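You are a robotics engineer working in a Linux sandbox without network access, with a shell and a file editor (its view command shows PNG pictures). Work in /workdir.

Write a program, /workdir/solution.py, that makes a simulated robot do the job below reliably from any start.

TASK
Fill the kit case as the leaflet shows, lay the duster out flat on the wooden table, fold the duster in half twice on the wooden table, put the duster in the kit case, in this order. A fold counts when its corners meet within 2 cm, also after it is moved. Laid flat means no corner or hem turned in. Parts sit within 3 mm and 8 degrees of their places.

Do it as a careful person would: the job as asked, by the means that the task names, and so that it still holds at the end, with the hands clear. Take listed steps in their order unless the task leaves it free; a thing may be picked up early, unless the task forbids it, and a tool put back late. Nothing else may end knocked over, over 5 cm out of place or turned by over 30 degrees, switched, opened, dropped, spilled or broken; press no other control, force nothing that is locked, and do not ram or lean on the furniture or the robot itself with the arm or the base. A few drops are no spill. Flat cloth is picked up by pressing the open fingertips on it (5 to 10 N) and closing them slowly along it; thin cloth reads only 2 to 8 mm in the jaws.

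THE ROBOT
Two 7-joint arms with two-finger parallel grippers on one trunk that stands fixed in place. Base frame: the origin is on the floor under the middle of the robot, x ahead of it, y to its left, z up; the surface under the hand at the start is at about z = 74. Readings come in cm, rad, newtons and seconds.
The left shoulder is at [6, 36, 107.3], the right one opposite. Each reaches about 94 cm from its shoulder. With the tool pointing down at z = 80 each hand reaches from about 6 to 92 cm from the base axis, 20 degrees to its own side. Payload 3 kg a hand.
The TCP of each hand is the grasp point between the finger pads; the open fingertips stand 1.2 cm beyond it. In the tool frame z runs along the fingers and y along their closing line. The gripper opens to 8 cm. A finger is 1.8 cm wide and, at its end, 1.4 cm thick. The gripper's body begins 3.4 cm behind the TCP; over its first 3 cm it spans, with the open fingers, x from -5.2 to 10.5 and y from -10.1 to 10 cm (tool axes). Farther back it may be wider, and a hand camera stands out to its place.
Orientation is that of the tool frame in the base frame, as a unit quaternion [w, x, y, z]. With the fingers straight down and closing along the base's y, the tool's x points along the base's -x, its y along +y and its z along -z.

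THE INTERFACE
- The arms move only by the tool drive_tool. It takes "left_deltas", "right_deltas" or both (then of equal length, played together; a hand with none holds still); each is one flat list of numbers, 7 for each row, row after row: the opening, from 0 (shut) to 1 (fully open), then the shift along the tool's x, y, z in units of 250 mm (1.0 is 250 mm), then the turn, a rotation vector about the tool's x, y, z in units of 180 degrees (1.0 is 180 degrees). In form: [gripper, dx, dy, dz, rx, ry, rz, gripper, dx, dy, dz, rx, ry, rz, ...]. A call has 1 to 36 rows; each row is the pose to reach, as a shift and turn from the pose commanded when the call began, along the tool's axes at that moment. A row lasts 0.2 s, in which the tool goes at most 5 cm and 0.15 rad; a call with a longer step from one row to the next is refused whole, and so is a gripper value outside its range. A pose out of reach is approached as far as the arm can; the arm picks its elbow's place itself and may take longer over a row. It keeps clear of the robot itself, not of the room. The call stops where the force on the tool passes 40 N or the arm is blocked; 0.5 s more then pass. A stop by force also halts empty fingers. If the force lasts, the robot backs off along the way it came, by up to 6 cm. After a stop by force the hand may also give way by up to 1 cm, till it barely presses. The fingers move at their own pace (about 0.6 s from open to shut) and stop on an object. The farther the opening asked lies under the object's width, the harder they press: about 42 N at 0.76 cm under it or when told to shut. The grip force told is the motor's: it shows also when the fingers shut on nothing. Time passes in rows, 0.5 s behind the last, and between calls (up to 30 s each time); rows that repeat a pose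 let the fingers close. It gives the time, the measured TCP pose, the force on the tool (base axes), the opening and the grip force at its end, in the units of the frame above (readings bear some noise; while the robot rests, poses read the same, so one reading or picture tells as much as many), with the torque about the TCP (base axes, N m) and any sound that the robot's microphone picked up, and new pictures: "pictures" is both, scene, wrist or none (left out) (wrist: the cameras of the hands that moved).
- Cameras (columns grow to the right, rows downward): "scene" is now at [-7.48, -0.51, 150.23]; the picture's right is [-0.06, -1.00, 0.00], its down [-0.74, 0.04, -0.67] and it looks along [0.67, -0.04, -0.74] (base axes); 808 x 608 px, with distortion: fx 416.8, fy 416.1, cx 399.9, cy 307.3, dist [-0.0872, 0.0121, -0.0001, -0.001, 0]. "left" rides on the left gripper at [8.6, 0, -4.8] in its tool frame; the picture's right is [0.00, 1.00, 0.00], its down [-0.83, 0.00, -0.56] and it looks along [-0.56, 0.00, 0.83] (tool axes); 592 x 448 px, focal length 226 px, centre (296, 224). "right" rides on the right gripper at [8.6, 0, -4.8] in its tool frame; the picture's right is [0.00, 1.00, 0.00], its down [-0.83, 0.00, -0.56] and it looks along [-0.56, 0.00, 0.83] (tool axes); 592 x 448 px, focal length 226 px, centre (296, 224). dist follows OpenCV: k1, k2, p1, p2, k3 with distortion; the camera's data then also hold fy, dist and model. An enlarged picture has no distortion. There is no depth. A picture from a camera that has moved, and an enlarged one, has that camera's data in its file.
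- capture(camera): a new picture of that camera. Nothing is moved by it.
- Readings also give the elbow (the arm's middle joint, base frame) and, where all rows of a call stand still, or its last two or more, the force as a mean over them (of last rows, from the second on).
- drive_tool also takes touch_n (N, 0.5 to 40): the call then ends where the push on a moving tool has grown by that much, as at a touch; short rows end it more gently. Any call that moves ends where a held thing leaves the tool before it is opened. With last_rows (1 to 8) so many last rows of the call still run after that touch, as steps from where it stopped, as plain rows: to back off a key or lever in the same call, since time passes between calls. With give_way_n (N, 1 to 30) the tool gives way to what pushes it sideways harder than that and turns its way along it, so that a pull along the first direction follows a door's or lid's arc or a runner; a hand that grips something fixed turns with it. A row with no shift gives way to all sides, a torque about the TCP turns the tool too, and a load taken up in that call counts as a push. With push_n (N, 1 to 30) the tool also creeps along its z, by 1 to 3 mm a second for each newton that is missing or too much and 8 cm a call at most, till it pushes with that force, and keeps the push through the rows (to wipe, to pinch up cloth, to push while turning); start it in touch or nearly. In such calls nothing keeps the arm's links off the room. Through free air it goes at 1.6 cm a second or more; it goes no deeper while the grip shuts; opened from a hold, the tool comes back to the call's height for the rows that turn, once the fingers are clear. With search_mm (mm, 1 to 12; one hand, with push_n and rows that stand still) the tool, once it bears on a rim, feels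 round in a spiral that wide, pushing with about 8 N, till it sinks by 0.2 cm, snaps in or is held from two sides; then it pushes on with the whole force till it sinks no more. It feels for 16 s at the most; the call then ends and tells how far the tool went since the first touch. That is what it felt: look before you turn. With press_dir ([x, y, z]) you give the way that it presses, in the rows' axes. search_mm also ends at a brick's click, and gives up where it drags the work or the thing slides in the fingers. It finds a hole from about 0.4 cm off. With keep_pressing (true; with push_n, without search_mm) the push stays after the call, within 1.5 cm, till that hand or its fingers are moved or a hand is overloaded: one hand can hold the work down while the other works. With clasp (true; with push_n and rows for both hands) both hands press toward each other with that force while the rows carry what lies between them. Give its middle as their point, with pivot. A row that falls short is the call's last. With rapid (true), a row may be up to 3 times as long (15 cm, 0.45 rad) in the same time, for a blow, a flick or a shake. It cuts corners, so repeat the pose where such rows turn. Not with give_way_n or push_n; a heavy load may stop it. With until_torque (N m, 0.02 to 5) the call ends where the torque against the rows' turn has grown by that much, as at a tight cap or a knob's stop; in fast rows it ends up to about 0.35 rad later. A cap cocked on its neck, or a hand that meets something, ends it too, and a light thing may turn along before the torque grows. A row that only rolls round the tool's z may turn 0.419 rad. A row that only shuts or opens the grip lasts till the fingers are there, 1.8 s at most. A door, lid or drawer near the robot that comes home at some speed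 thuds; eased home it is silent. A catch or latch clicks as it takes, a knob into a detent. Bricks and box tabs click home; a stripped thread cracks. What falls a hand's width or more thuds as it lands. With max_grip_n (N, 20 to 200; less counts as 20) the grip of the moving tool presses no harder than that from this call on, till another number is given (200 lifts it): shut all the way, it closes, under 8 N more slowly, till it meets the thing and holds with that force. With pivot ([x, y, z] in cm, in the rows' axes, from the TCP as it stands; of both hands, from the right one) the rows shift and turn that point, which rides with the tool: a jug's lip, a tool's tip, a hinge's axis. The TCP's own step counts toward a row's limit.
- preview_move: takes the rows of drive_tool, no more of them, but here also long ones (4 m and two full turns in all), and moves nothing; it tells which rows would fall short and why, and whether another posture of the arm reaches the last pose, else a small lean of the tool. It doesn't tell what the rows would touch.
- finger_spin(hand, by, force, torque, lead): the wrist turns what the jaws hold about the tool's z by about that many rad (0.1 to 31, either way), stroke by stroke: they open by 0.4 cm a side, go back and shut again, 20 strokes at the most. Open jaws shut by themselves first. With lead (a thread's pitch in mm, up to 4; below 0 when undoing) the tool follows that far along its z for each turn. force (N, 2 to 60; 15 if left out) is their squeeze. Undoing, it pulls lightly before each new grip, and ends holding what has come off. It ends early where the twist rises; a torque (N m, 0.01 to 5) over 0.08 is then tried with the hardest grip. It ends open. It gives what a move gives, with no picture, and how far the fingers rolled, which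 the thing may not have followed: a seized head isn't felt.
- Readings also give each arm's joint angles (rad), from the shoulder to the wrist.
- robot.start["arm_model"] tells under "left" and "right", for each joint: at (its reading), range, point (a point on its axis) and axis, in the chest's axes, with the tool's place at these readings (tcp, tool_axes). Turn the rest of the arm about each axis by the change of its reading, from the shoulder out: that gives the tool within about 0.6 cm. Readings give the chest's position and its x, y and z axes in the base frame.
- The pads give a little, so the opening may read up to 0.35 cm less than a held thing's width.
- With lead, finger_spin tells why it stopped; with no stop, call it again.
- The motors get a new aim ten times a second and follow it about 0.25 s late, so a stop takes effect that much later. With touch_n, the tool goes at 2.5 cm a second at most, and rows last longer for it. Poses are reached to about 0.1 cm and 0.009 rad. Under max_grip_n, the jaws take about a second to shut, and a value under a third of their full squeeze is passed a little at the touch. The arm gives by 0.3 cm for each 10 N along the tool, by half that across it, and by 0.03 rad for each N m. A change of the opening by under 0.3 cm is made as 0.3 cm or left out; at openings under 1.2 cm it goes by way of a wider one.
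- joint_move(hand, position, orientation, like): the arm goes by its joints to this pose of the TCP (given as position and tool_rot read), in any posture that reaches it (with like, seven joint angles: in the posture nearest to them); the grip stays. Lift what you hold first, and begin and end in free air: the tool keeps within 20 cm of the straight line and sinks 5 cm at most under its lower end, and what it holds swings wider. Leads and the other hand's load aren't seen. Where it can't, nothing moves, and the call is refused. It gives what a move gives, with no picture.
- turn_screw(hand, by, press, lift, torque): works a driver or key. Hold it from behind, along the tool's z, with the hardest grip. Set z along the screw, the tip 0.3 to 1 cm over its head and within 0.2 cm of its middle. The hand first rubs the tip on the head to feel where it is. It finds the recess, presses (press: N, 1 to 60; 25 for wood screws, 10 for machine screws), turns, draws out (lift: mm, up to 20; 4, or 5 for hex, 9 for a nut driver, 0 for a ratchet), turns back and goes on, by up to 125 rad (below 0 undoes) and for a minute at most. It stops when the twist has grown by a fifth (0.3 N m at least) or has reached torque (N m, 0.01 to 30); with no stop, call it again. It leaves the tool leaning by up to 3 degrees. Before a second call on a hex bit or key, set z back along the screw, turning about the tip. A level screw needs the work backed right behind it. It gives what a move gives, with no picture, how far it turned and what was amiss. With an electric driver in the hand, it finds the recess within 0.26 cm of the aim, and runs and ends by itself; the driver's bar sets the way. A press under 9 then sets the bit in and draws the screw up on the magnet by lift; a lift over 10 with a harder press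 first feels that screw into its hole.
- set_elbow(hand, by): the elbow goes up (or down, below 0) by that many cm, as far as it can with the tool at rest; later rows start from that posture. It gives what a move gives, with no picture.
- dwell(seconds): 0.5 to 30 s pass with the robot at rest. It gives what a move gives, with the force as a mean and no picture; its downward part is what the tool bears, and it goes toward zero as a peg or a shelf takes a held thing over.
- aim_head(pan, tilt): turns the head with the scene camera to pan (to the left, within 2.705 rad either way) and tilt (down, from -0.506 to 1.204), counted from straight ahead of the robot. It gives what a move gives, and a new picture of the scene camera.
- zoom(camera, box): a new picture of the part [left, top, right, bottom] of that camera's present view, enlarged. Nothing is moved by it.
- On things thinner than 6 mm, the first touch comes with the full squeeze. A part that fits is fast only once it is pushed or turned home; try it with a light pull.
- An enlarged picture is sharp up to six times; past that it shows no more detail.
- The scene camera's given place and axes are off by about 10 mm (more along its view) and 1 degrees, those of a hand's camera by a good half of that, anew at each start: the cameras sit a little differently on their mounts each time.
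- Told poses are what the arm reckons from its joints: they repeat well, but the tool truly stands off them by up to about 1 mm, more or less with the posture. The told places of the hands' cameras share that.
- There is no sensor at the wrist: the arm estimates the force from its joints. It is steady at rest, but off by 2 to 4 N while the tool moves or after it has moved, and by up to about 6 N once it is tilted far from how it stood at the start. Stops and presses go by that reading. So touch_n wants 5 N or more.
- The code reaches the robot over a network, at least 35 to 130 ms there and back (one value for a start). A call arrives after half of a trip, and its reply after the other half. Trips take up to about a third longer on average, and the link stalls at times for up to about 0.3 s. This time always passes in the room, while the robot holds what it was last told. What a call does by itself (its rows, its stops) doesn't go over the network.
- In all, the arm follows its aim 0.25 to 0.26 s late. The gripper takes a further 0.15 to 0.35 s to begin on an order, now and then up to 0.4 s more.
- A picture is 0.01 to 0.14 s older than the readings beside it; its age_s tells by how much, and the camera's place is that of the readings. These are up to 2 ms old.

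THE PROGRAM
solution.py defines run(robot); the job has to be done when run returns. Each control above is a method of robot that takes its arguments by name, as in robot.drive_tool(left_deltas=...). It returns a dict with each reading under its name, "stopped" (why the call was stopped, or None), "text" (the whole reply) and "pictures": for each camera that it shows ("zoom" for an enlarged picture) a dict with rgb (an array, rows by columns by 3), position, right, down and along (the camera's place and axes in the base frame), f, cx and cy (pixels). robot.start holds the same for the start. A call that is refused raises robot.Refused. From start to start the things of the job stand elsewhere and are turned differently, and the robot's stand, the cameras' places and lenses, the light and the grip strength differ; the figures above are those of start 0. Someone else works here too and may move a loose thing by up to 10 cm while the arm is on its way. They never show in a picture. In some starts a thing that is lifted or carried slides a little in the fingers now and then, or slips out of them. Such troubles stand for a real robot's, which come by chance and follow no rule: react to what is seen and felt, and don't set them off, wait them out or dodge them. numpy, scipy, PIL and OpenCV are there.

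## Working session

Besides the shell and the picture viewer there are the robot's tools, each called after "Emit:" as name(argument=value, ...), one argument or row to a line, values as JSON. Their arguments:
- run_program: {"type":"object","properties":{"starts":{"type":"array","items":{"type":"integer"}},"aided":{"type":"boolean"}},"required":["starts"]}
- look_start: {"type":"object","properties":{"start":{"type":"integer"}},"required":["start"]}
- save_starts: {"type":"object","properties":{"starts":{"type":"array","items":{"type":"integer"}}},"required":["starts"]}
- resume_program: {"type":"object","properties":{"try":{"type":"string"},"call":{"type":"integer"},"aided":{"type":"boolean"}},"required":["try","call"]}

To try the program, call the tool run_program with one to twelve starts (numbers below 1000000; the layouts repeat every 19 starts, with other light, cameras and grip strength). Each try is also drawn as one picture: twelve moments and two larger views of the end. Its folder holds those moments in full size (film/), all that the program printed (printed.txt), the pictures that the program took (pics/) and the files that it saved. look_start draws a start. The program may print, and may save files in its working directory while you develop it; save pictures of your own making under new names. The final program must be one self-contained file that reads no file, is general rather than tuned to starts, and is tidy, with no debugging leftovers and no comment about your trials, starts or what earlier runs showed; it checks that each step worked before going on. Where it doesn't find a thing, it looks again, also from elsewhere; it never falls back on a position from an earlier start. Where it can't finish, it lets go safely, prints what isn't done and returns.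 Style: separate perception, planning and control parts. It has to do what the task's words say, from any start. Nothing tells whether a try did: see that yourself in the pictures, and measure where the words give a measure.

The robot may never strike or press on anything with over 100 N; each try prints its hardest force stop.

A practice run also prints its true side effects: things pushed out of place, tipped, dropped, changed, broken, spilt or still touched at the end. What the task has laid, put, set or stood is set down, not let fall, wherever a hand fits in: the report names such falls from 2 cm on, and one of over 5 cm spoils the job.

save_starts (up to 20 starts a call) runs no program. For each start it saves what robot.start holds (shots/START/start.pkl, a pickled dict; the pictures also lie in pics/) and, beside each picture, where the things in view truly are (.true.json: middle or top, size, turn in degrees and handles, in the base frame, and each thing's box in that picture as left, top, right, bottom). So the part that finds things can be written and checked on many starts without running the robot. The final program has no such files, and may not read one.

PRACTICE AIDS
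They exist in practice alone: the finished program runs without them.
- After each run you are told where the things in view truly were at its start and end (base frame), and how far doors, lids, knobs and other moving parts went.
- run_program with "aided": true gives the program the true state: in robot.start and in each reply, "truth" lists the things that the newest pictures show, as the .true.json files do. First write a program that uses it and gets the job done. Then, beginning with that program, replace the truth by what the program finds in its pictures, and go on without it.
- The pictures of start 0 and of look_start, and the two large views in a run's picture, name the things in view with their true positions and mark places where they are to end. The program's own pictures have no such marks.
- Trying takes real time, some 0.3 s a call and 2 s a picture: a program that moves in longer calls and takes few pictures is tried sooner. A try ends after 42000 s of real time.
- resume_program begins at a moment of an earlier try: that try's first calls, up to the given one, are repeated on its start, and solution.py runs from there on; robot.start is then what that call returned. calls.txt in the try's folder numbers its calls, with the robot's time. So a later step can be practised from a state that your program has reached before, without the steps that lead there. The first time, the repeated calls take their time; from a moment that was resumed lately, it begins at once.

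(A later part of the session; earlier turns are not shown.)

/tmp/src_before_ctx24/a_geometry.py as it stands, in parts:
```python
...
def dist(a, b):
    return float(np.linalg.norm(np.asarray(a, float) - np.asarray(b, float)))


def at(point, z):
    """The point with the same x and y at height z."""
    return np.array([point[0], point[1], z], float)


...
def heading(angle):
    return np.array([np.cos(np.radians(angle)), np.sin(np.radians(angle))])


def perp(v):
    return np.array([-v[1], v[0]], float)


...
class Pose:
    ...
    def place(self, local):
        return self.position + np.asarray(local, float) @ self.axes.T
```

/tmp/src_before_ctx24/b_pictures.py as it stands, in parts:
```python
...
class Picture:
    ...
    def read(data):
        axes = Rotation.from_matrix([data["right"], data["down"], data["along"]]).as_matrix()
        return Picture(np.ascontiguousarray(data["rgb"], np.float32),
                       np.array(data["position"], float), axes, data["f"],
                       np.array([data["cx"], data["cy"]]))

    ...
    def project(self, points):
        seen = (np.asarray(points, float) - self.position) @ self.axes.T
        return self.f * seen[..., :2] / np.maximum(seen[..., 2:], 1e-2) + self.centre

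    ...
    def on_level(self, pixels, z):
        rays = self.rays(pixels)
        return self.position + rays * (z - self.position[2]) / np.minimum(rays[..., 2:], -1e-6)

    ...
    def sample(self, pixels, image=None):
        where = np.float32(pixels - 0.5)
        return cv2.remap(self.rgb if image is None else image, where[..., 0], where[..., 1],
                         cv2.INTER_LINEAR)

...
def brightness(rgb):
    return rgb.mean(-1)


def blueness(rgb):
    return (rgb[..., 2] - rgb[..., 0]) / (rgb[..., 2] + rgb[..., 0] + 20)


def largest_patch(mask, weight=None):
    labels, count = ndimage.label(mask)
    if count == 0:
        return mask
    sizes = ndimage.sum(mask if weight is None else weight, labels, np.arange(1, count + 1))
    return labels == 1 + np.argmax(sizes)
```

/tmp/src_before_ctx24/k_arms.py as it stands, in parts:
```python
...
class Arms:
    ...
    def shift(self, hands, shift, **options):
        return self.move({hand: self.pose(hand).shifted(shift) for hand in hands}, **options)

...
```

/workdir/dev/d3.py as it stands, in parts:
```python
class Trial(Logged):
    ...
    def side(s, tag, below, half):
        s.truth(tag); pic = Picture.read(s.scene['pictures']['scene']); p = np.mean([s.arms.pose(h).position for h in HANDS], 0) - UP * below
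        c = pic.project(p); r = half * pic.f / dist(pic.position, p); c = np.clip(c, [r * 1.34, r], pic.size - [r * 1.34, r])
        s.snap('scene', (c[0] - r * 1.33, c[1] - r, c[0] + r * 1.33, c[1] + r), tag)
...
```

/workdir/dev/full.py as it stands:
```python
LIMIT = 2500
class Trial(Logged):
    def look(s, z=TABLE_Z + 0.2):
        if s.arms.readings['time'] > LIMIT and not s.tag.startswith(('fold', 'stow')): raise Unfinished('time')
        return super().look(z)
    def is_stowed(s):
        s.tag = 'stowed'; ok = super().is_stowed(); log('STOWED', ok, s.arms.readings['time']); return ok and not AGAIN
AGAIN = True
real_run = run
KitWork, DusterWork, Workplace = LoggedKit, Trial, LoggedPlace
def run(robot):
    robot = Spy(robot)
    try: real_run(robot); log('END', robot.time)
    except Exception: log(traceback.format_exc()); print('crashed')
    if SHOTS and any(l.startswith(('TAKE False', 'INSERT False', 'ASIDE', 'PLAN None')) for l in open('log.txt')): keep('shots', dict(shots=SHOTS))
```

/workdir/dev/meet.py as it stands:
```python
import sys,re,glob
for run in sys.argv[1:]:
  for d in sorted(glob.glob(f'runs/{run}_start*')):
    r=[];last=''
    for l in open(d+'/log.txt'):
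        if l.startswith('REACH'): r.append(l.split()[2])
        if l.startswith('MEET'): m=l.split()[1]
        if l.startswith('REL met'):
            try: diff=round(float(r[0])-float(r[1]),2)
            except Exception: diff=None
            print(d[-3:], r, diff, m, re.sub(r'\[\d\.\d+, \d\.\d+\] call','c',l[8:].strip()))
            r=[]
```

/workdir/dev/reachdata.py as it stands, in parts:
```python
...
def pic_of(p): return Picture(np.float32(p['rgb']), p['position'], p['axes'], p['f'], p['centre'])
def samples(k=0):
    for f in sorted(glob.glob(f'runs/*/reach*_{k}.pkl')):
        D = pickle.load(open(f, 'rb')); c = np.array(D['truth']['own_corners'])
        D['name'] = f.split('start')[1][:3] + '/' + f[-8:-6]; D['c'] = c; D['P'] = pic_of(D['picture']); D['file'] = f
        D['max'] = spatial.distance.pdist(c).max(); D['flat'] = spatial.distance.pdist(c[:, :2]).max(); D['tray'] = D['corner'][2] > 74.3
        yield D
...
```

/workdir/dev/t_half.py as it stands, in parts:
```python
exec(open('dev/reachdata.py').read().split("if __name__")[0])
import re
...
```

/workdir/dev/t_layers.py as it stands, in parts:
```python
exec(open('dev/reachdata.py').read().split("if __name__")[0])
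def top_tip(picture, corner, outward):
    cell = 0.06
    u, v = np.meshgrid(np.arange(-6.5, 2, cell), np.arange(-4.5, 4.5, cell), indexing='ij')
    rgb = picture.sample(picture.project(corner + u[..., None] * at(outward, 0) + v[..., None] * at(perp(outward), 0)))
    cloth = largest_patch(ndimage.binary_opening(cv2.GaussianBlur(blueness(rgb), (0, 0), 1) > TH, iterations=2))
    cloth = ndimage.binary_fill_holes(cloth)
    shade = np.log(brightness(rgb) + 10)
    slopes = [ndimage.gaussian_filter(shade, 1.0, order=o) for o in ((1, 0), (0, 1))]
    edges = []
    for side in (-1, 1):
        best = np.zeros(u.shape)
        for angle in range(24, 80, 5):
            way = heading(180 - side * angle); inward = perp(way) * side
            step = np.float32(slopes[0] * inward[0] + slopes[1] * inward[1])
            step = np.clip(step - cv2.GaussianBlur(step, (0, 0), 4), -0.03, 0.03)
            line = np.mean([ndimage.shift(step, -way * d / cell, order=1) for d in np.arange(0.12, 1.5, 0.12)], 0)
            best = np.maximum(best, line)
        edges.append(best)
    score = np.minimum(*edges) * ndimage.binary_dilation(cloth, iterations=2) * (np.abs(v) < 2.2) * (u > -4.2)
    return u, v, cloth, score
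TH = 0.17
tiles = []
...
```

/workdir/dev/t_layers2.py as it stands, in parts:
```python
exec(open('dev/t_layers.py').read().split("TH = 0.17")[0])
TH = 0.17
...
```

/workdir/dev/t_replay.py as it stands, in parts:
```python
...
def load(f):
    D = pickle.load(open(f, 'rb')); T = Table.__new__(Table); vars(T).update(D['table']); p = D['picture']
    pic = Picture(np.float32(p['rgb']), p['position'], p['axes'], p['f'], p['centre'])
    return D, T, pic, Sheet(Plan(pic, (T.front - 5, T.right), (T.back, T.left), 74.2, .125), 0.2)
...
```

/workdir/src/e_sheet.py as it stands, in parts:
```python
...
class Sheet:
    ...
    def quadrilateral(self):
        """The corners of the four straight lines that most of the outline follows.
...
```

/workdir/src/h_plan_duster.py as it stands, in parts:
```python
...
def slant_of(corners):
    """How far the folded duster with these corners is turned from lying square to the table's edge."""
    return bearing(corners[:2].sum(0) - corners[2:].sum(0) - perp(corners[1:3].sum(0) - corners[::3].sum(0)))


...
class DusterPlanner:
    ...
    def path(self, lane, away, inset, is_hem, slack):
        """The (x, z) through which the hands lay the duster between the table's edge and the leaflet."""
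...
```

View /workdir/v/a.png

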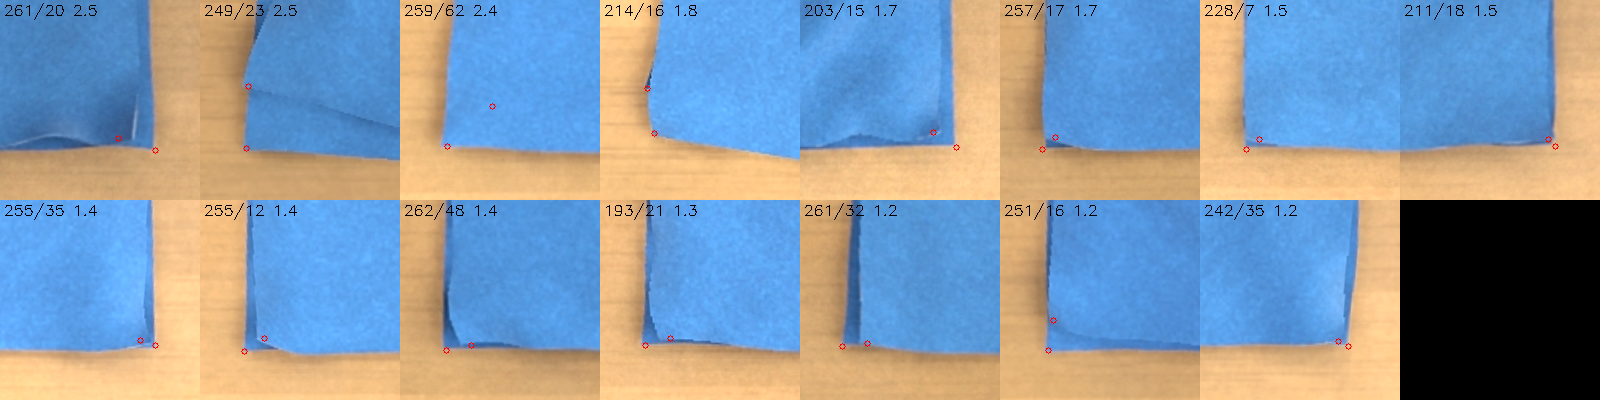

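```bash
cd /workdir; cat > dev/t_half2.py <<'E'
src = open('dev/t_half.py').read().split("if __name__")[0]; exec(src)
exec('def top_tip' + open('dev/t_layers.py').read().split("TH = 0.17")[0].split('def top_tip')[1].replace('np.abs(v) < 2.2', 'np.abs(v) < 2.8'))
TH = 0.17
out = []
for r in rows:
    if not r['ok']: continue
    q = r['s'].quadrilateral()
    for k, e, pair in ((3, r['err'][0], r['c'][:2]), (2, r['err'][1], r['c'][2:])):
        o = heading(slant_of(q) + (135 if k == 2 else -135)); u, v, cloth, score = top_tip(r['P'], at(q[k], 74.1), o)
        kk = np.where(cloth, u, -9).argmax(); outer = np.array([u.flat[kk], v.flat[kk]])
        sm = cv2.GaussianBlur(score, (0, 0), 1.5); peaks = (sm == ndimage.maximum_filter(sm, 9)) & (sm > 0.008)
        ps = sorted([(dist((a, b), outer), s) for a, b, s in zip(u[peaks], v[peaks], sm[peaks])], reverse=True)
        out.append((e, r['name'], k, ' '.join(f'(d{d:.1f} s{1000 * s:.0f})' for d, s in ps[:4] if d > 1.2), max([s for d, s in ps if d > 1.8] + [0])))
for o in sorted(out, reverse=True)[:14]: print(f'{o[0]:.1f}', *o[1:4])
print('strongest far peaks among good', [(round(o[0], 1), round(1000 * o[4])) for o in sorted(out, key=lambda o: -o[4])[:12]])
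E
python3 dev/t_half2.py; python3 dev/meet.py 082 085 | cut -c1-150
```

```text
228 ['1.15', '-0.87'] 2.02 False [40.3 18.4 74.1] [[-0.4, 0.3, 0.2], [-0.6, 0.6, 0.6], [-0.2, 0.6, 1.5]] max 1.6 top 75.9 c 754
235 ['-0.05', '-0.6'] 0.55 True [50.3 17.7 74.1] [[-0.3, 0.2, 0.2], [-0.3, 0.7, 0.3], [-0.9, -0.4, 0.5]] max 1.3 top 76.2 c 458
235 ['0.18', '-0.28'] 0.46 True [ 52.9 -25.3  74.5] [[0.0, 0.1, 0.2], [0.1, 0.2, 0.5], [-0.1, -1.0, 0.7]] max 1.2 top 76.4 c 505
237 ['-0.05', '-0.43'] 0.38 True [45.4 18.  74.1] [[-0.1, 0.0, 0.2], [-0.3, 0.7, 0.3], [-0.6, -0.1, 0.7]] max 0.9 top 76.2 c 374
237 ['0.12', '-0.5'] 0.62 True [ 47.8 -26.2  74.5] [[-0.2, 0.2, 0.2], [-0.1, 0.6, 0.3], [-0.2, -0.4, 0.8]] max 1.1 top 76.2 c 421
237 ['0.42', '-0.85'] 1.27 True [44.2 16.4 74.1] [[0.3, 0.7, 0.1], [0.0, 1.2, 0.6], [0.1, 1.2, 1.0]] max 1.6 top 76.4 c 787
237 ['1.48', '-1.79'] 3.27 False [ 48.3 -27.7  74.5] [[-0.6, 1.8, 1.3], [-0.6, 1.9, 1.9], [-0.6, 1.5, 2.3]] max 2.8 top 76.8 c 839
240 ['-0.01', '-0.69'] 0.68 True [37.5 12.9 74.1] [[0.3, 0.4, 0.1], [-0.2, 1.0, 0.4], [0.2, 1.1, 0.5]] max 1.2 top 76.3 c 387
240 ['1.79', '-1.59'] 3.38 False [ 38.5 -31.4  74.5] [[-0.5, 0.6, 1.6], [-0.7, 0.5, 2.1], [-0.7, 0.8, 2.3]] max 2.5 top 76.9 c 436
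244 ['-0.07', '-0.35'] 0.28 True [46.  23.4 74.1] [[-0.1, -0.1, 0.1], [0.2, 0.2, 0.2], [-0.1, -0.6, 0.7]] max 1.0 top 76.3 c 390
244 ['-0.26', '-0.44'] 0.18 True [ 47.8 -20.1  74.5] [[0.1, -0.1, 0.2], [1.0, 0.4, 0.3], [0.9, -0.7, 0.9]] max 1.5 top 76.1 c 437
245 ['-0.1', '-0.29'] 0.19 True [37.6 20.4 74.1] [[-0.3, -0.2, 0.1], [0.3, 0.0, 0.3], [-0.4, -1.0, 0.8]] max 1.3 top 75.7 c 482
245 ['0.13', '-0.26'] 0.39 True [ 32.2 -36.   74.5] [[0.1, -0.1, 0.3], [0.7, 0.2, 0.6], [0.6, -1.0, 0.9]] max 1.5 top 76.1 c 533
247 ['0.08', '-0.63'] 0.71 True [40.2 17.1 74.1] [[0.1, 0.0, 0.2], [0.3, 0.7, 0.4], [0.1, -0.2, 0.9]] max 1.0 top 76.4 c 420
247 ['-0.3', '-0.43'] 0.13 True [ 42.5 -25.3  74.5] [[0.4, -0.2, 0.2], [0.9, 0.4, 0.4], [0.8, -0.5, 0.8]] max 1.2 top 76.4 c 468
247 ['0.7', '-0.55'] 1.25 True [40.  17.6 74.1] [[-0.2, -0.1, 0.1], [-0.2, 0.0, 1.0], [-0.2, -0.1, 1.1]] max 1.1 top 76.1 c 795
247 ['0.62', '-0.24'] 0.86 True [ 42.4 -24.7  74.5] [[0.1, -0.2, 0.2], [0.3, -0.3, 1.2], [0.3, -0.6, 1.2]] max 1.4 top 76.3 c 842
247 ['0.55', '-0.56'] 1.11 True [40.7 17.5 74.1] [[-0.4, -0.1, 0.3], [-0.2, 0.5, 0.5], [-0.1, -0.5, 1.6]] max 1.7 top 76.2 c 1018
247 ['0.55', '-0.61'] 1.16 True [ 42.9 -24.9  74.5] [[-0.2, -0.2, 0.6], [0.0, 0.4, 0.8], [0.7, -0.8, 1.8]] max 2.1 top 76.5 c 1066
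249 ['-0.12', '-0.69'] 0.57 True [38.5 14.4 74.1] [[-0.3, -0.3, 0.5], [0.9, 0.4, 0.3], [0.5, -0.8, 0.9]] max 1.4 top 76.7 c 431
249 ['0.92', '-0.52'] 1.44 True [38.1 14.3 74.1] [[1.9, -0.5, 0.4], [-0.5, 0.2, 0.4], [0.2, -0.3, 1.8]] max 2.5 top 76.8 c 669
249 ['0.75', '-0.76'] 1.51 True [ 37.3 -29.5  74.7] [[2.2, 0.3, 0.5], [0.2, 0.1, 0.7], [1.2, -0.2, 1.8]] max 2.3 top 77.2 c 718
251 ['0.53', '-0.79'] 1.32 True [39.  14.9 74.1] [[0.7, -0.4, 0.2], [-0.6, 0.3, 0.9], [-1.1, -0.5, 1.1]] max 2.0 top 75.7 c 590
251 ['1.46', '-0.23'] 1.69 True [ 37.4 -30.4  74.6] [[0.8, 0.1, 0.1], [0.3, 0.0, 1.6], [0.5, -0.8, 1.4]] max 1.7 top 76.2 c 638
252 ['0.19', '-0.54'] 0.73 True [39.1 14.  74.1] [[-0.3, -0.3, 0.1], [0.3, 1.0, 0.4], [-0.1, -0.1, 0.5]] max 1.5 top 76.8 c 564
252 ['0.97', '-3.97'] 4.94 False [ 37.6 -40.   74.5] [[-0.1, -0.6, 0.4], [0.3, 0.7, 1.3], [0.6, -0.7, 1.2]] max 1.6 top 77.2 c 612
255 ['0.48', '-0.8'] 1.28 True [39.2 23.4 74.1] [[-0.1, -0.6, 0.6], [-0.1, 0.5, 0.7], [-0.4, -0.2, 1.0]] max 1.1 top 76.1 c 729
255 ['1.48', '-1.23'] 2.71 False [ 37.6 -20.3  75.3] [[0.6, -0.1, 0.6], [0.7, 0.7, 0.8], [0.6, -0.1, 1.0]] max 1.3 top 76.4 c 792
255 ['0.35', '-0.82'] 1.17 True [38.6 22.3 74.1] [[0.3, 0.3, 0.4], [0.3, 1.4, 0.6], [0.2, 0.9, 1.3]] max 1.6 top 76.1 c 1239
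255 ['0.63', '-5.27'] 5.9 False [ 37.  -20.5  74.6] [[0.5, 0.2, 0.7], [0.7, 0.7, 0.9], [0.7, -0.1, 1.6]] max 1.7 top 76.4 c 1297
257 ['0.52', '-0.7'] 1.22 True [40.2 16.3 74.1] [[0.1, -0.1, 0.4], [-0.6, 0.1, 0.7], [-0.3, 0.2, 1.1]] max 1.2 top 76.3 c 543
257 ['0.69', '-0.54'] 1.23 True [ 42.7 -25.1  74.5] [[0.3, 0.0, 0.7], [0.1, -0.1, 0.9], [0.2, -0.3, 1.4]] max 1.4 top 76.2 c 591
257 ['-0.04', '-0.89'] 0.85 True [40.8 17.1 74.1] [[-0.4, -0.8, 0.1], [-0.4, 0.3, 0.5], [-0.9, -0.7, 0.6]] max 1.3 top 76.5 c 1161
257 ['0.8', '-0.53'] 1.33 True [ 43.4 -25.1  74.6] [[0.0, -0.7, 0.1], [0.1, -0.2, 1.2], [-0.4, -1.7, 1.0]] max 2.0 top 76.5 c 1209
257 ['-0.03', '-0.54'] 0.51 True [40.6 17.6 74.1] [[-0.2, -0.5, 0.2], [-0.3, 0.5, 0.4], [-0.6, -0.6, 0.6]] max 1.2 top 76.3 c 1489
257 ['0.63', '-0.61'] 1.24 True [ 43.4 -25.   74.7] [[-0.1, -0.3, 0.5], [-0.1, 0.2, 0.8], [-0.3, -1.4, 0.8]] max 1.6 top 76.5 c 1537
260 ['0.16', '-0.56'] 0.72 True [39.2 13.6 74.2] [[-0.2, 0.1, 0.1], [-0.4, 0.4, 0.4], [-0.8, -0.3, 0.7]] max 1.1 top 76.1 c 376
260 ['0.61', '-0.63'] 1.24 True [ 37.9 -40.2  74.9] [[0.1, 0.0, 0.1], [0.1, 0.2, 0.4], [0.2, -0.9, 1.2]] max 1.5 top 76.2 c 424
261 ['0.36', '-0.55'] 0.91 True [45.4 22.3 74.4] [[-0.1, -0.6, 0.1], [0.2, 0.8, 0.0], [-0.1, 0.1, 0.9]] max 1.4 top 76.5 c 841
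261 ['0.95', '-0.93'] 1.88 False [ 48.2 -20.   75. ] [[0.1, -0.5, 0.0], [0.3, 0.6, 0.7], [0.4, -0.8, 1.5]] max 1.7 top 76.7 c 888
261 ['0.87', '-0.48'] 1.35 True [44.5 22.7 74.1] [[0.2, 0.2, 0.3], [0.1, -0.2, 1.5], [-0.2, -0.5, 1.4]] max 1.5 top 76.1 c 1206
261 ['0.75', '-0.33'] 1.08 True [ 47.5 -19.4  74.7] [[0.6, 0.1, 0.1], [0.9, -0.3, 1.4], [0.6, -0.7, 1.2]] max 1.7 top 76.4 c 1254
262 ['-0.01', '-0.43'] 0.42 True [37.1 18.8 74.1] [[-0.1, 0.0, 0.2], [0.5, 1.2, 0.2], [-0.1, 0.4, 0.5]] max 1.3 top 76.3 c 376
262 ['-0.03', '-0.56'] 0.53 True [ 32.6 -26.3  74.7] [[0.2, 0.1, 0.1], [0.4, 1.0, 0.2], [0.3, -0.3, 0.6]] max 1.4 top 76.1 c 426
262 ['0.13', '-0.56'] 0.69 True [36.7 18.3 74.1] [[-0.4, -0.1, 0.4], [0.4, 1.1, 0.1], [-0.4, 0.5, 0.9]] max 1.5 top 76.4 c 748
264 ['0.03', '-0.5'] 0.53 True [38.  19.4 74.1] [[0.1, 0.0, 0.2], [-0.1, 0.5, 0.3], [-0.5, -0.1, 0.8]] max 0.9 top 76.2 c 386
264 ['0.4', '-3.57'] 3.97 False [ 32.5 -34.9  74.5] [[0.1, 0.5, 0.1], [0.3, 0.8, 0.3], [0.1, -0.1, 1.3]] max 1.4 top 76.5 c 437
264 ['0.41', '-0.7'] 1.11 True [37.6 19.7 74.3] [[-0.5, -0.1, 0.5], [0.1, 0.2, 0.6], [-0.9, -1.3, 1.0]] max 1.9 top 75.9 c 1059
264 ['0.69', '-1.06'] 1.75 False [ 32.2 -35.2  75.4] [[0.5, 0.0, 0.7], [1.2, 0.5, 0.2], [1.3, -1.4, 0.3]] max 1.9 top 76.3 c 1110Traceback (most recent call last):
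  File "/workdir/dev/t_half2.py", line 1, in <module>
    src = open('dev/t_half.py').read().split("if __name__")[0]; exec(src)
                                                                ~~~~^^^^^
  File "<string>", line 1
    exec(open('dev/reachdata.py').read().split("
                                               ^
SyntaxError: unterminated string literal (detected at line 1)
```

```bash
cd /workdir; sed -i '1s/.*/src = open("dev\/t_half.py").read().rsplit("if __name__", 1)[0]; exec(src)/' dev/t_half2.py; python3 dev/t_half2.py
```

```text
2.5 261/20 3 
2.5 249/23 2 (d2.4 s13)
2.4 259/62 2 
1.8 214/16 2 
1.7 203/15 3 (d4.1 s9) (d1.2 s11)
1.7 257/17 2 
1.5 228/7 2 
1.5 211/18 3 
1.4 255/35 3 
1.4 255/12 2 
1.4 262/48 2 
1.3 259/62 3 (d3.3 s9) (d2.7 s9)
1.3 193/21 2 
1.2 261/32 2 
strongest far peaks among good [(2.5, 13), (1.7, 9), (1.3, 9), (0.5, 9), (0.5, 8), (0.2, 0), (0.5, 0), (0.2, 0), (1.3, 0), (0.8, 0), (0.2, 0), (0.9, 0)]
```

```bash
cd /workdir; cp -r src /tmp/src_before_ctx25; cat >> src/e_sheet.py <<'E'


class Stack:
    """The corners of the folded duster's layers in a slanting view, measured outward and aside from `corner`."""
    CELL = 0.06

    def __init__(self, picture, corner, outward):
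        spans = np.arange(-6.5, 4, self.CELL), np.arange(-4.5, 4.5, self.CELL)
        self.places = np.stack(np.meshgrid(*spans, indexing="ij"), -1)
        rgb = picture.sample(picture.project(corner + self.places @ [at(outward, 0), at(perp(outward), 0)]))
        soft = cv2.GaussianBlur(rgb, (0, 0), 1)
        blue = (blueness(soft) > 0.3) | (soft[..., 2] - soft[..., 0] > 40)
        self.cloth = ndimage.binary_fill_holes(largest_patch(ndimage.binary_opening(blue, iterations=2)))
        self.shade = np.log(brightness(rgb) + 10)
        self.found = self.cloth.mean() > 0.1
        self.outermost = max(self.places[self.cloth], key=lambda place: place[0], default=None)

    def hem_ends(self, side):
        """For each place, how clearly a layer's hem runs back from it to one side."""
        slopes = np.stack([ndimage.gaussian_filter(self.shade, 1.0, order=order) for order in ((1, 0), (0, 1))], -1)
        lines = []
        for way in (heading(180 - side * angle) for angle in range(24, 80, 5)):
            step = np.float32(slopes @ perp(way) * side)
            step = np.clip(step - cv2.GaussianBlur(step, (0, 0), 4), -0.03, 0.03)
            lines.append(np.mean([ndimage.shift(step, -way * cells, order=1) for cells in range(2, 25, 2)], axis=0))
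        return np.max(lines, axis=0)

    def spread(self):
        """How far the tips of the layers lie from the outermost, as seen from outside."""
        near = ndimage.binary_dilation(self.cloth, iterations=2) & np.all(np.abs(self.places) < [4.5, 2.8], axis=-1)
        wedge = cv2.GaussianBlur(np.minimum(self.hem_ends(-1), self.hem_ends(1)) * near, (0, 0), 1.5)
        tips = self.places[(wedge == ndimage.maximum_filter(wedge, 9)) & (wedge > 0.019)]
        return max((dist(tip, self.outermost) for tip in tips), default=0.0)
E
cat > dev/t_stack.py <<'E'
exec(open('dev/reachdata.py').read().rsplit("if __name__", 1)[0])
import time, os
for D in sorted(samples(), key=lambda D: (D['tray'], D['max'])):
    f = D['file'].replace('_0.pkl', '_1.pkl')
    if not os.path.exists(f) or (len(sys.argv) > 1 and sys.argv[1] not in f): continue
    A = pic_of(pickle.load(open(f, 'rb'))['picture']); t = time.time()
    o, a = Stack(D['P'], D['corner'], D['outward']), Stack(A, D['corner'], D['outward']); d = o.spread()
    tr = [((P.on_level(P.project(D['c']), D['corner'][2]) - D['corner'])[:, :2] @ D['outward']).max() for P in (D['P'], A)]
    print(D['name'], 'T' if D['tray'] else ' ', f"{D['max']:.1f} {D['flat']:.1f} outer {o.outermost[0]:.1f} ({tr[0]:.1f}) across {a.outermost[0]:.1f} ({tr[1]:.1f}) d {d:.2f} h {(d + a.outermost[0] - o.outermost[0]) / 1.7:.2f} {time.time() - t:.1f}s")
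E
python3 dev/t_stack.py
```

```text
237/09   0.9 0.9 outer -0.2 (-0.1) across 0.2 (0.4) d 1.11 h 0.86 0.2s
264/09   0.9 0.7 outer -0.3 (-0.2) across 0.2 (0.3) d 0.95 h 0.88 0.2s
244/12   1.0 0.9 outer -0.2 (-0.1) across 0.1 (0.2) d 1.07 h 0.81 0.2s
247/11   1.0 0.9 outer -0.4 (-0.4) across 0.2 (0.3) d 1.16 h 1.07 0.2s
255/14   1.1 1.1 outer -0.6 (-0.4) across 0.7 (0.8) d 0.89 h 1.27 0.2s
260/10   1.1 0.9 outer -0.3 (-0.4) across 0.3 (0.5) d 1.06 h 1.01 0.2s
247/29   1.1 0.2 outer -0.4 (-0.3) across 0.9 (0.9) d 0.66 h 1.20 0.2s
257/66   1.2 1.1 outer -0.3 (-0.2) across 0.3 (0.5) d 1.23 h 1.08 0.2s
257/19   1.2 0.7 outer -0.6 (-0.4) across 0.8 (1.0) d 0.44 h 1.07 0.2s
240/11   1.2 1.1 outer -0.6 (-0.3) across 0.2 (0.4) d 0.13 h 0.54 0.2s
235/15   1.3 1.3 outer -0.4 (-0.3) across 0.2 (0.3) d 1.32 h 1.13 0.2s
257/50   1.3 1.1 outer -0.7 (-0.5) across 0.2 (0.3) d 1.24 h 1.29 0.2s
262/10   1.3 1.3 outer -0.2 (-0.1) across 0.2 (0.2) d 1.15 h 0.92 0.2s
245/12   1.3 1.2 outer -0.1 (0.2) across 0.1 (0.5) d 1.53 h 1.04 0.2s
249/13   1.4 1.4 outer -0.5 (-0.4) across 0.0 (-0.1) d 1.50 h 1.20 0.2s
261/34   1.4 1.4 outer -0.3 (-0.3) across 0.6 (0.7) d 1.25 h 1.30 0.2s
252/17   1.5 1.4 outer -0.3 (-0.1) across 0.5 (0.6) d 1.16 h 1.11 0.2s
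262/27   1.5 1.4 outer -0.3 (-0.3) across 0.3 (0.4) d 1.24 h 1.12 0.2s
261/52   1.5 0.8 outer -0.4 (-0.2) across 1.0 (1.2) d 1.30 h 1.58 0.2s
237/28   1.6 1.2 outer -0.6 (-0.5) across 0.7 (1.0) d 0.32 h 0.97 0.2s
255/37   1.6 1.4 outer -0.6 (-0.5) across 0.6 (0.9) d 0.99 h 1.32 0.2s
228/29   1.6 0.8 outer -0.7 (-0.5) across 1.4 (1.4) d 0.78 h 1.66 0.2s
247/40   1.7 1.0 outer -0.4 (-0.3) across 0.8 (0.7) d 1.78 h 1.72 0.2s
264/42   1.9 1.8 outer -0.6 (-0.5) across 0.6 (0.7) d 2.18 h 1.99 0.2s
251/18   2.0 1.8 outer -0.7 (-0.6) across 0.8 (0.8) d 1.51 h 1.77 0.2s
249/25   2.5 2.5 outer -0.4 (-0.3) across 1.2 (1.1) d 1.93 h 2.05 0.2s
237/11 T 1.1 1.0 outer -0.1 (-0.0) across 0.5 (0.5) d 1.41 h 1.22 0.2s
235/17 T 1.2 1.2 outer -0.1 (0.0) across 0.6 (0.6) d 1.42 h 1.22 0.1s
247/13 T 1.2 1.0 outer -0.1 (-0.1) across -0.0 (-0.1) d 1.58 h 0.96 0.1s
255/16 T 1.3 1.0 outer -0.8 (-0.7) across 1.8 (1.8) d 1.27 h 2.26 0.1s
264/11 T 1.4 0.9 outer -0.3 (-0.1) across 0.7 (0.8) d 1.31 h 1.37 0.1s
262/12 T 1.4 1.3 outer -0.3 (-0.3) across 0.3 (0.4) d 1.57 h 1.31 0.1s
247/31 T 1.4 0.7 outer 0.1 (0.1) across 0.9 (0.9) d 1.56 h 1.41 0.1s
257/21 T 1.4 0.4 outer -0.2 (0.0) across 1.1 (1.1) d 1.20 h 1.45 0.1s
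244/14 T 1.5 1.1 outer -0.1 (0.0) across 0.1 (0.1) d 1.74 h 1.13 0.1s
245/14 T 1.5 1.2 outer 0.0 (0.2) across 0.5 (0.5) d 1.89 h 1.36 0.1s
260/12 T 1.5 1.1 outer -0.3 (-0.2) across 0.9 (1.0) d 1.80 h 1.80 0.1s
252/19 T 1.6 1.4 outer -0.7 (-0.7) across 1.2 (1.1) d 1.86 h 2.22 0.1s
257/68 T 1.6 1.6 outer -0.4 (-0.3) across 1.1 (1.1) d 1.78 h 1.93 0.1s
251/20 T 1.7 0.9 outer 0.0 (0.0) across 1.7 (1.7) d 2.00 h 2.17 0.1s
261/54 T 1.7 0.9 outer -0.1 (0.0) across 0.9 (1.0) d 1.56 h 1.52 0.1s
261/36 T 1.7 1.4 outer -0.7 (-0.7) across 1.2 (1.2) d 2.02 h 2.36 0.1s
255/39 T 1.7 1.0 outer -0.5 (-0.3) across 1.0 (1.1) d 1.79 h 1.94 0.1s
264/44 T 1.9 1.9 outer -0.8 (-0.9) across 1.0 (1.2) d 2.47 h 2.51 0.1s
257/52 T 2.0 1.7 outer -0.3 (-0.1) across 1.1 (1.1) d 2.21 h 2.08 0.1s
247/42 T 2.1 1.4 outer -0.3 (-0.3) across 0.9 (0.8) d 2.40 h 2.12 0.1s
249/27 T 2.3 2.2 outer -0.4 (-0.3) across 1.1 (0.9) d 2.52 h 2.37 0.1s
240/13 T 2.5 1.1 outer -1.5 (-1.7) across 2.0 (1.9) d 1.19 h 2.78 0.2s
237/30 T 2.8 2.0 outer -1.3 (-1.5) across 1.7 (1.8) d 1.48 h 2.67 0.2s
```

```bash
cd /workdir; wc -l src/*.py dev/work.py dev/kit.py dev/full.py; cat src/e_sheet.py
```

```text
   110 src/a_geometry.py
   120 src/b_pictures.py
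   171 src/c_case.py
    83 src/d_table.py
   181 src/e_sheet.py
   213 src/f_parts.py
   205 src/g_room.py
   538 src/h_plan_duster.py
   212 src/i_plan_kit.py
   180 src/k_arms.py
   136 src/m_place.py
   228 src/n_kit.py
   428 src/p_duster.py
    13 src/z_run.py
    63 dev/work.py
    44 dev/kit.py
    15 dev/full.py
  2940 total


DUSTER_SIDE = 33.3
HALF_FOLD = DUSTER_SIDE / 2
OUTLINE_STEP = 0.25


class Tip:
    """A convex corner of the duster's outline; `crisp` if two hems lie flat and meet in it."""

    def __init__(self, index, place, angle, inward, runs=(0.0, 0.0), crisp=False):
        self.index, self.place, self.angle, self.inward = index, place, angle, inward
        self.runs, self.crisp = runs, crisp

    def shifted(self, shift):
        return Tip(self.index, self.place + shift, self.angle, self.inward)


class Sheet:
    """The duster's outline as it is seen from above."""

    def __init__(self, plan, threshold):
        self.low, self.cell = plan.low, plan.cell
        blue = cv2.GaussianBlur(blueness(plan.rgb), (0, 0), 1) * plan.seen
        mask = ndimage.binary_opening(blue > threshold, iterations=2)
        mask = ndimage.binary_fill_holes(largest_patch(mask, blue > 0.33))
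        self.area = mask.sum() * self.cell ** 2
        self.found = self.area > 60
        if not self.found:
            return
        self.middle = plan.places[mask].mean(0)
        self.inside = self.cell * np.where(mask, ndimage.distance_transform_edt(mask) - 0.5,
                                           0.5 - ndimage.distance_transform_edt(~mask))
        self.outline = self.trace(mask)
        self.tips = self.find_tips()

    def trace(self, mask):
        """Evenly spaced points round the mask, counter-clockwise."""
        contours = cv2.findContours(np.uint8(mask), cv2.RETR_EXTERNAL, cv2.CHAIN_APPROX_NONE)[0]
        ring = self.low + self.cell * max(contours, key=len)[:, 0, ::-1]
        if cv2.contourArea(np.float32(ring), True) < 0:
            ring = ring[::-1]
        ring = ndimage.uniform_filter1d(ring, 3, axis=0, mode="wrap")
        way = np.r_[0, np.cumsum(np.linalg.norm(np.diff(ring, axis=0), axis=1))]
        steps = np.arange(0, way[-1], OUTLINE_STEP)
        return np.stack([np.interp(steps, way, ring[:, k]) for k in (0, 1)], 1)

    def depth(self, points):
        """How far points lie inside the outline."""
        cells = (np.asarray(points, float)[..., :2] - self.low) / self.cell
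        return ndimage.map_coordinates(self.inside, np.moveaxis(np.atleast_2d(cells), -1, 0),
                                       order=1, cval=-9.0)

    def stretch(self, first, count):
        return self.outline[(first + np.sign(count) * np.arange(abs(count) + 1)) % len(self.outline)]

    @staticmethod
    def bulge(line):
        """How far a stretch of the outline strays from its chord."""
        return float(np.abs((line - line[0]) @ perp(unit(line[-1] - line[0]))).max())

    def straight_run(self, index, way):
        count = 8
        while count < 150 and self.bulge(self.stretch(index, way * (count + 4))) < 0.8:
            count += 4
        return count * OUTLINE_STEP

    def find_tips(self, span=12):
        ahead, behind = (np.roll(self.outline, k, 0) - self.outline for k in (-span, span))
        angles = np.degrees(np.arctan2(behind[:, 1], behind[:, 0])
                            - np.arctan2(ahead[:, 1], ahead[:, 0])) % 360
        sharpest = ndimage.minimum_filter1d(angles, 2 * span + 1, mode="wrap")
        return [Tip(i, self.outline[i], angles[i], heading(bearing(ahead[i]) + angles[i] / 2),
                    (self.straight_run(i, -1), self.straight_run(i, 1)), self.is_crisp(i))
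                for i in np.flatnonzero((angles == sharpest) & (angles < 140))]

    def is_crisp(self, index):
        sides = [self.stretch(index + 4 * way, 28 * way) for way in (-1, 1)]
        normals = [perp(unit(side[-6:].mean(0) - side[:6].mean(0))) for side in sides]
        across = [side @ normal for side, normal in zip(sides, normals)]
        apex = np.linalg.lstsq(normals, np.mean(across, axis=1), rcond=None)[0]
        return (max(np.abs(values - values.mean()).max() for values in across) < 0.19
                and abs(normals[0] @ normals[1]) < 0.3 and dist(apex, self.outline[index]) < 0.55)

    def tip_near(self, point):
        return min(self.tips, key=lambda tip: dist(tip.place, point[:2]))

    def tip_at(self, index):
        """Any point of the outline, treated as a tip."""
        index %= len(self.outline)
        along = unit(self.stretch(index, 8)[-1] - self.stretch(index, -8)[-1])
        return Tip(index, self.outline[index], 180.0, perp(along))

    def quadrilateral(self):
        """The corners of the four straight lines that most of the outline follows.

        They run counter-clockwise from the far right one.
        """
        box = cv2.boxPoints(cv2.minAreaRect(np.float32(self.outline)))
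        angles = wrap(bearing(box[1] - box[0]), 90) + np.array([0.0, 90, 180, 270])
        offsets = (self.outline @ heading(angles)).max(0)
        for _ in range(3):
            side = (self.outline @ heading(angles) - offsets).argmax(1)
            fit = optimize.least_squares(
                lambda q: np.r_[(self.outline * heading(q[4:][side]).T).sum(1) - q[side],
                                (q[4:] - angles) / 20],
                [*offsets, *angles], loss="soft_l1", f_scale=0.2).x
            offsets, angles = fit[:4], fit[4:]
        return np.array([np.linalg.solve(heading(angles[[k - 1, k]]).T, offsets[[k - 1, k]])
                         for k in range(4)])

    def folded_corners(self):
        """The corners of the folded duster. The near ones are reckoned from the far, since they may droop."""
        corners = self.quadrilateral()
        for far, near in ((0, 3), (1, 2)):
            corners[near] = corners[far] + unit(corners[near] - corners[far]) * HALF_FOLD
        return corners

    def sides(self):
        corners = self.quadrilateral()
        return np.linalg.norm(corners - np.roll(corners, 1, 0), axis=1)

    def bluntness(self):
        """How far the outline keeps away from a corner of its four sides, at its worst."""
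        return float(-self.depth(self.quadrilateral()).min())

    def shortfall(self):
        """How far the outline falls short of the duster's full spread, at its worst."""
        corners = self.quadrilateral()
        rim = np.linspace(corners, np.roll(corners, 1, 0), 20).reshape(-1, 2)
        return float(max(-self.depth(rim).min(), (DUSTER_SIDE - self.sides().min()) * 0.6))

    def reach(self, way):
        """How far the outline reaches in a direction."""
        return float((self.outline @ way).max())

    def measures(self, least, most):
        """Whether the right, far, left and near side and the area lie between these bounds."""
        sizes = np.r_[self.sides(), self.area]
        return bool(np.all((sizes > least) & (sizes < most)))

    def is_half(self):
        """Whether the outline is that of the duster neatly folded once, along the table's edge."""
        return self.measures([16.0, 32.5, 16.0, 32.5, 535], [17.1, 34.1, 17.1, 34.2, 572])

    def is_quarter(self, squeeze=0.0):
        """Whether the outline is that of the duster neatly folded twice, and pushed together by `squeeze` at most."""
        return self.measures([16.1 - squeeze] * 4 + [274 - 9 * squeeze], [17.3, 17.3, 17.6, 17.3, 292])


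class Stack:
    """The corners of the folded duster's layers in a slanting view, measured outward and aside from `corner`."""
    CELL = 0.06

    def __init__(self, picture, corner, outward):
        spans = np.arange(-6.5, 4, self.CELL), np.arange(-4.5, 4.5, self.CELL)
        self.places = np.stack(np.meshgrid(*spans, indexing="ij"), -1)
        rgb = picture.sample(picture.project(corner + self.places @ [at(outward, 0), at(perp(outward), 0)]))
        soft = cv2.GaussianBlur(rgb, (0, 0), 1)
        blue = (blueness(soft) > 0.3) | (soft[..., 2] - soft[..., 0] > 40)
        self.cloth = ndimage.binary_fill_holes(largest_patch(ndimage.binary_opening(blue, iterations=2)))
        self.shade = np.log(brightness(rgb) + 10)
        self.found = self.cloth.mean() > 0.1
        self.outermost = max(self.places[self.cloth], key=lambda place: place[0], default=None)

    def hem_ends(self, side):
        """For each place, how clearly a layer's hem runs back from it to one side."""
        slopes = np.stack([ndimage.gaussian_filter(self.shade, 1.0, order=order) for order in ((1, 0), (0, 1))], -1)
        lines = []
        for way in (heading(180 - side * angle) for angle in range(24, 80, 5)):
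            step = np.float32(slopes @ perp(way) * side)
            step = np.clip(step - cv2.GaussianBlur(step, (0, 0), 4), -0.03, 0.03)
            lines.append(np.mean([ndimage.shift(step, -way * cells, order=1) for cells in range(2, 25, 2)], axis=0))
        return np.max(lines, axis=0)

    def spread(self):
        """How far the tips of the layers lie from the outermost, as seen from outside."""
        near = ndimage.binary_dilation(self.cloth, iterations=2) & np.all(np.abs(self.places) < [4.5, 2.8], axis=-1)
        wedge = cv2.GaussianBlur(np.minimum(self.hem_ends(-1), self.hem_ends(1)) * near, (0, 0), 1.5)
        tips = self.places[(wedge == ndimage.maximum_filter(wedge, 9)) & (wedge > 0.019)]
        return max((dist(tip, self.outermost) for tip in tips), default=0.0)
```

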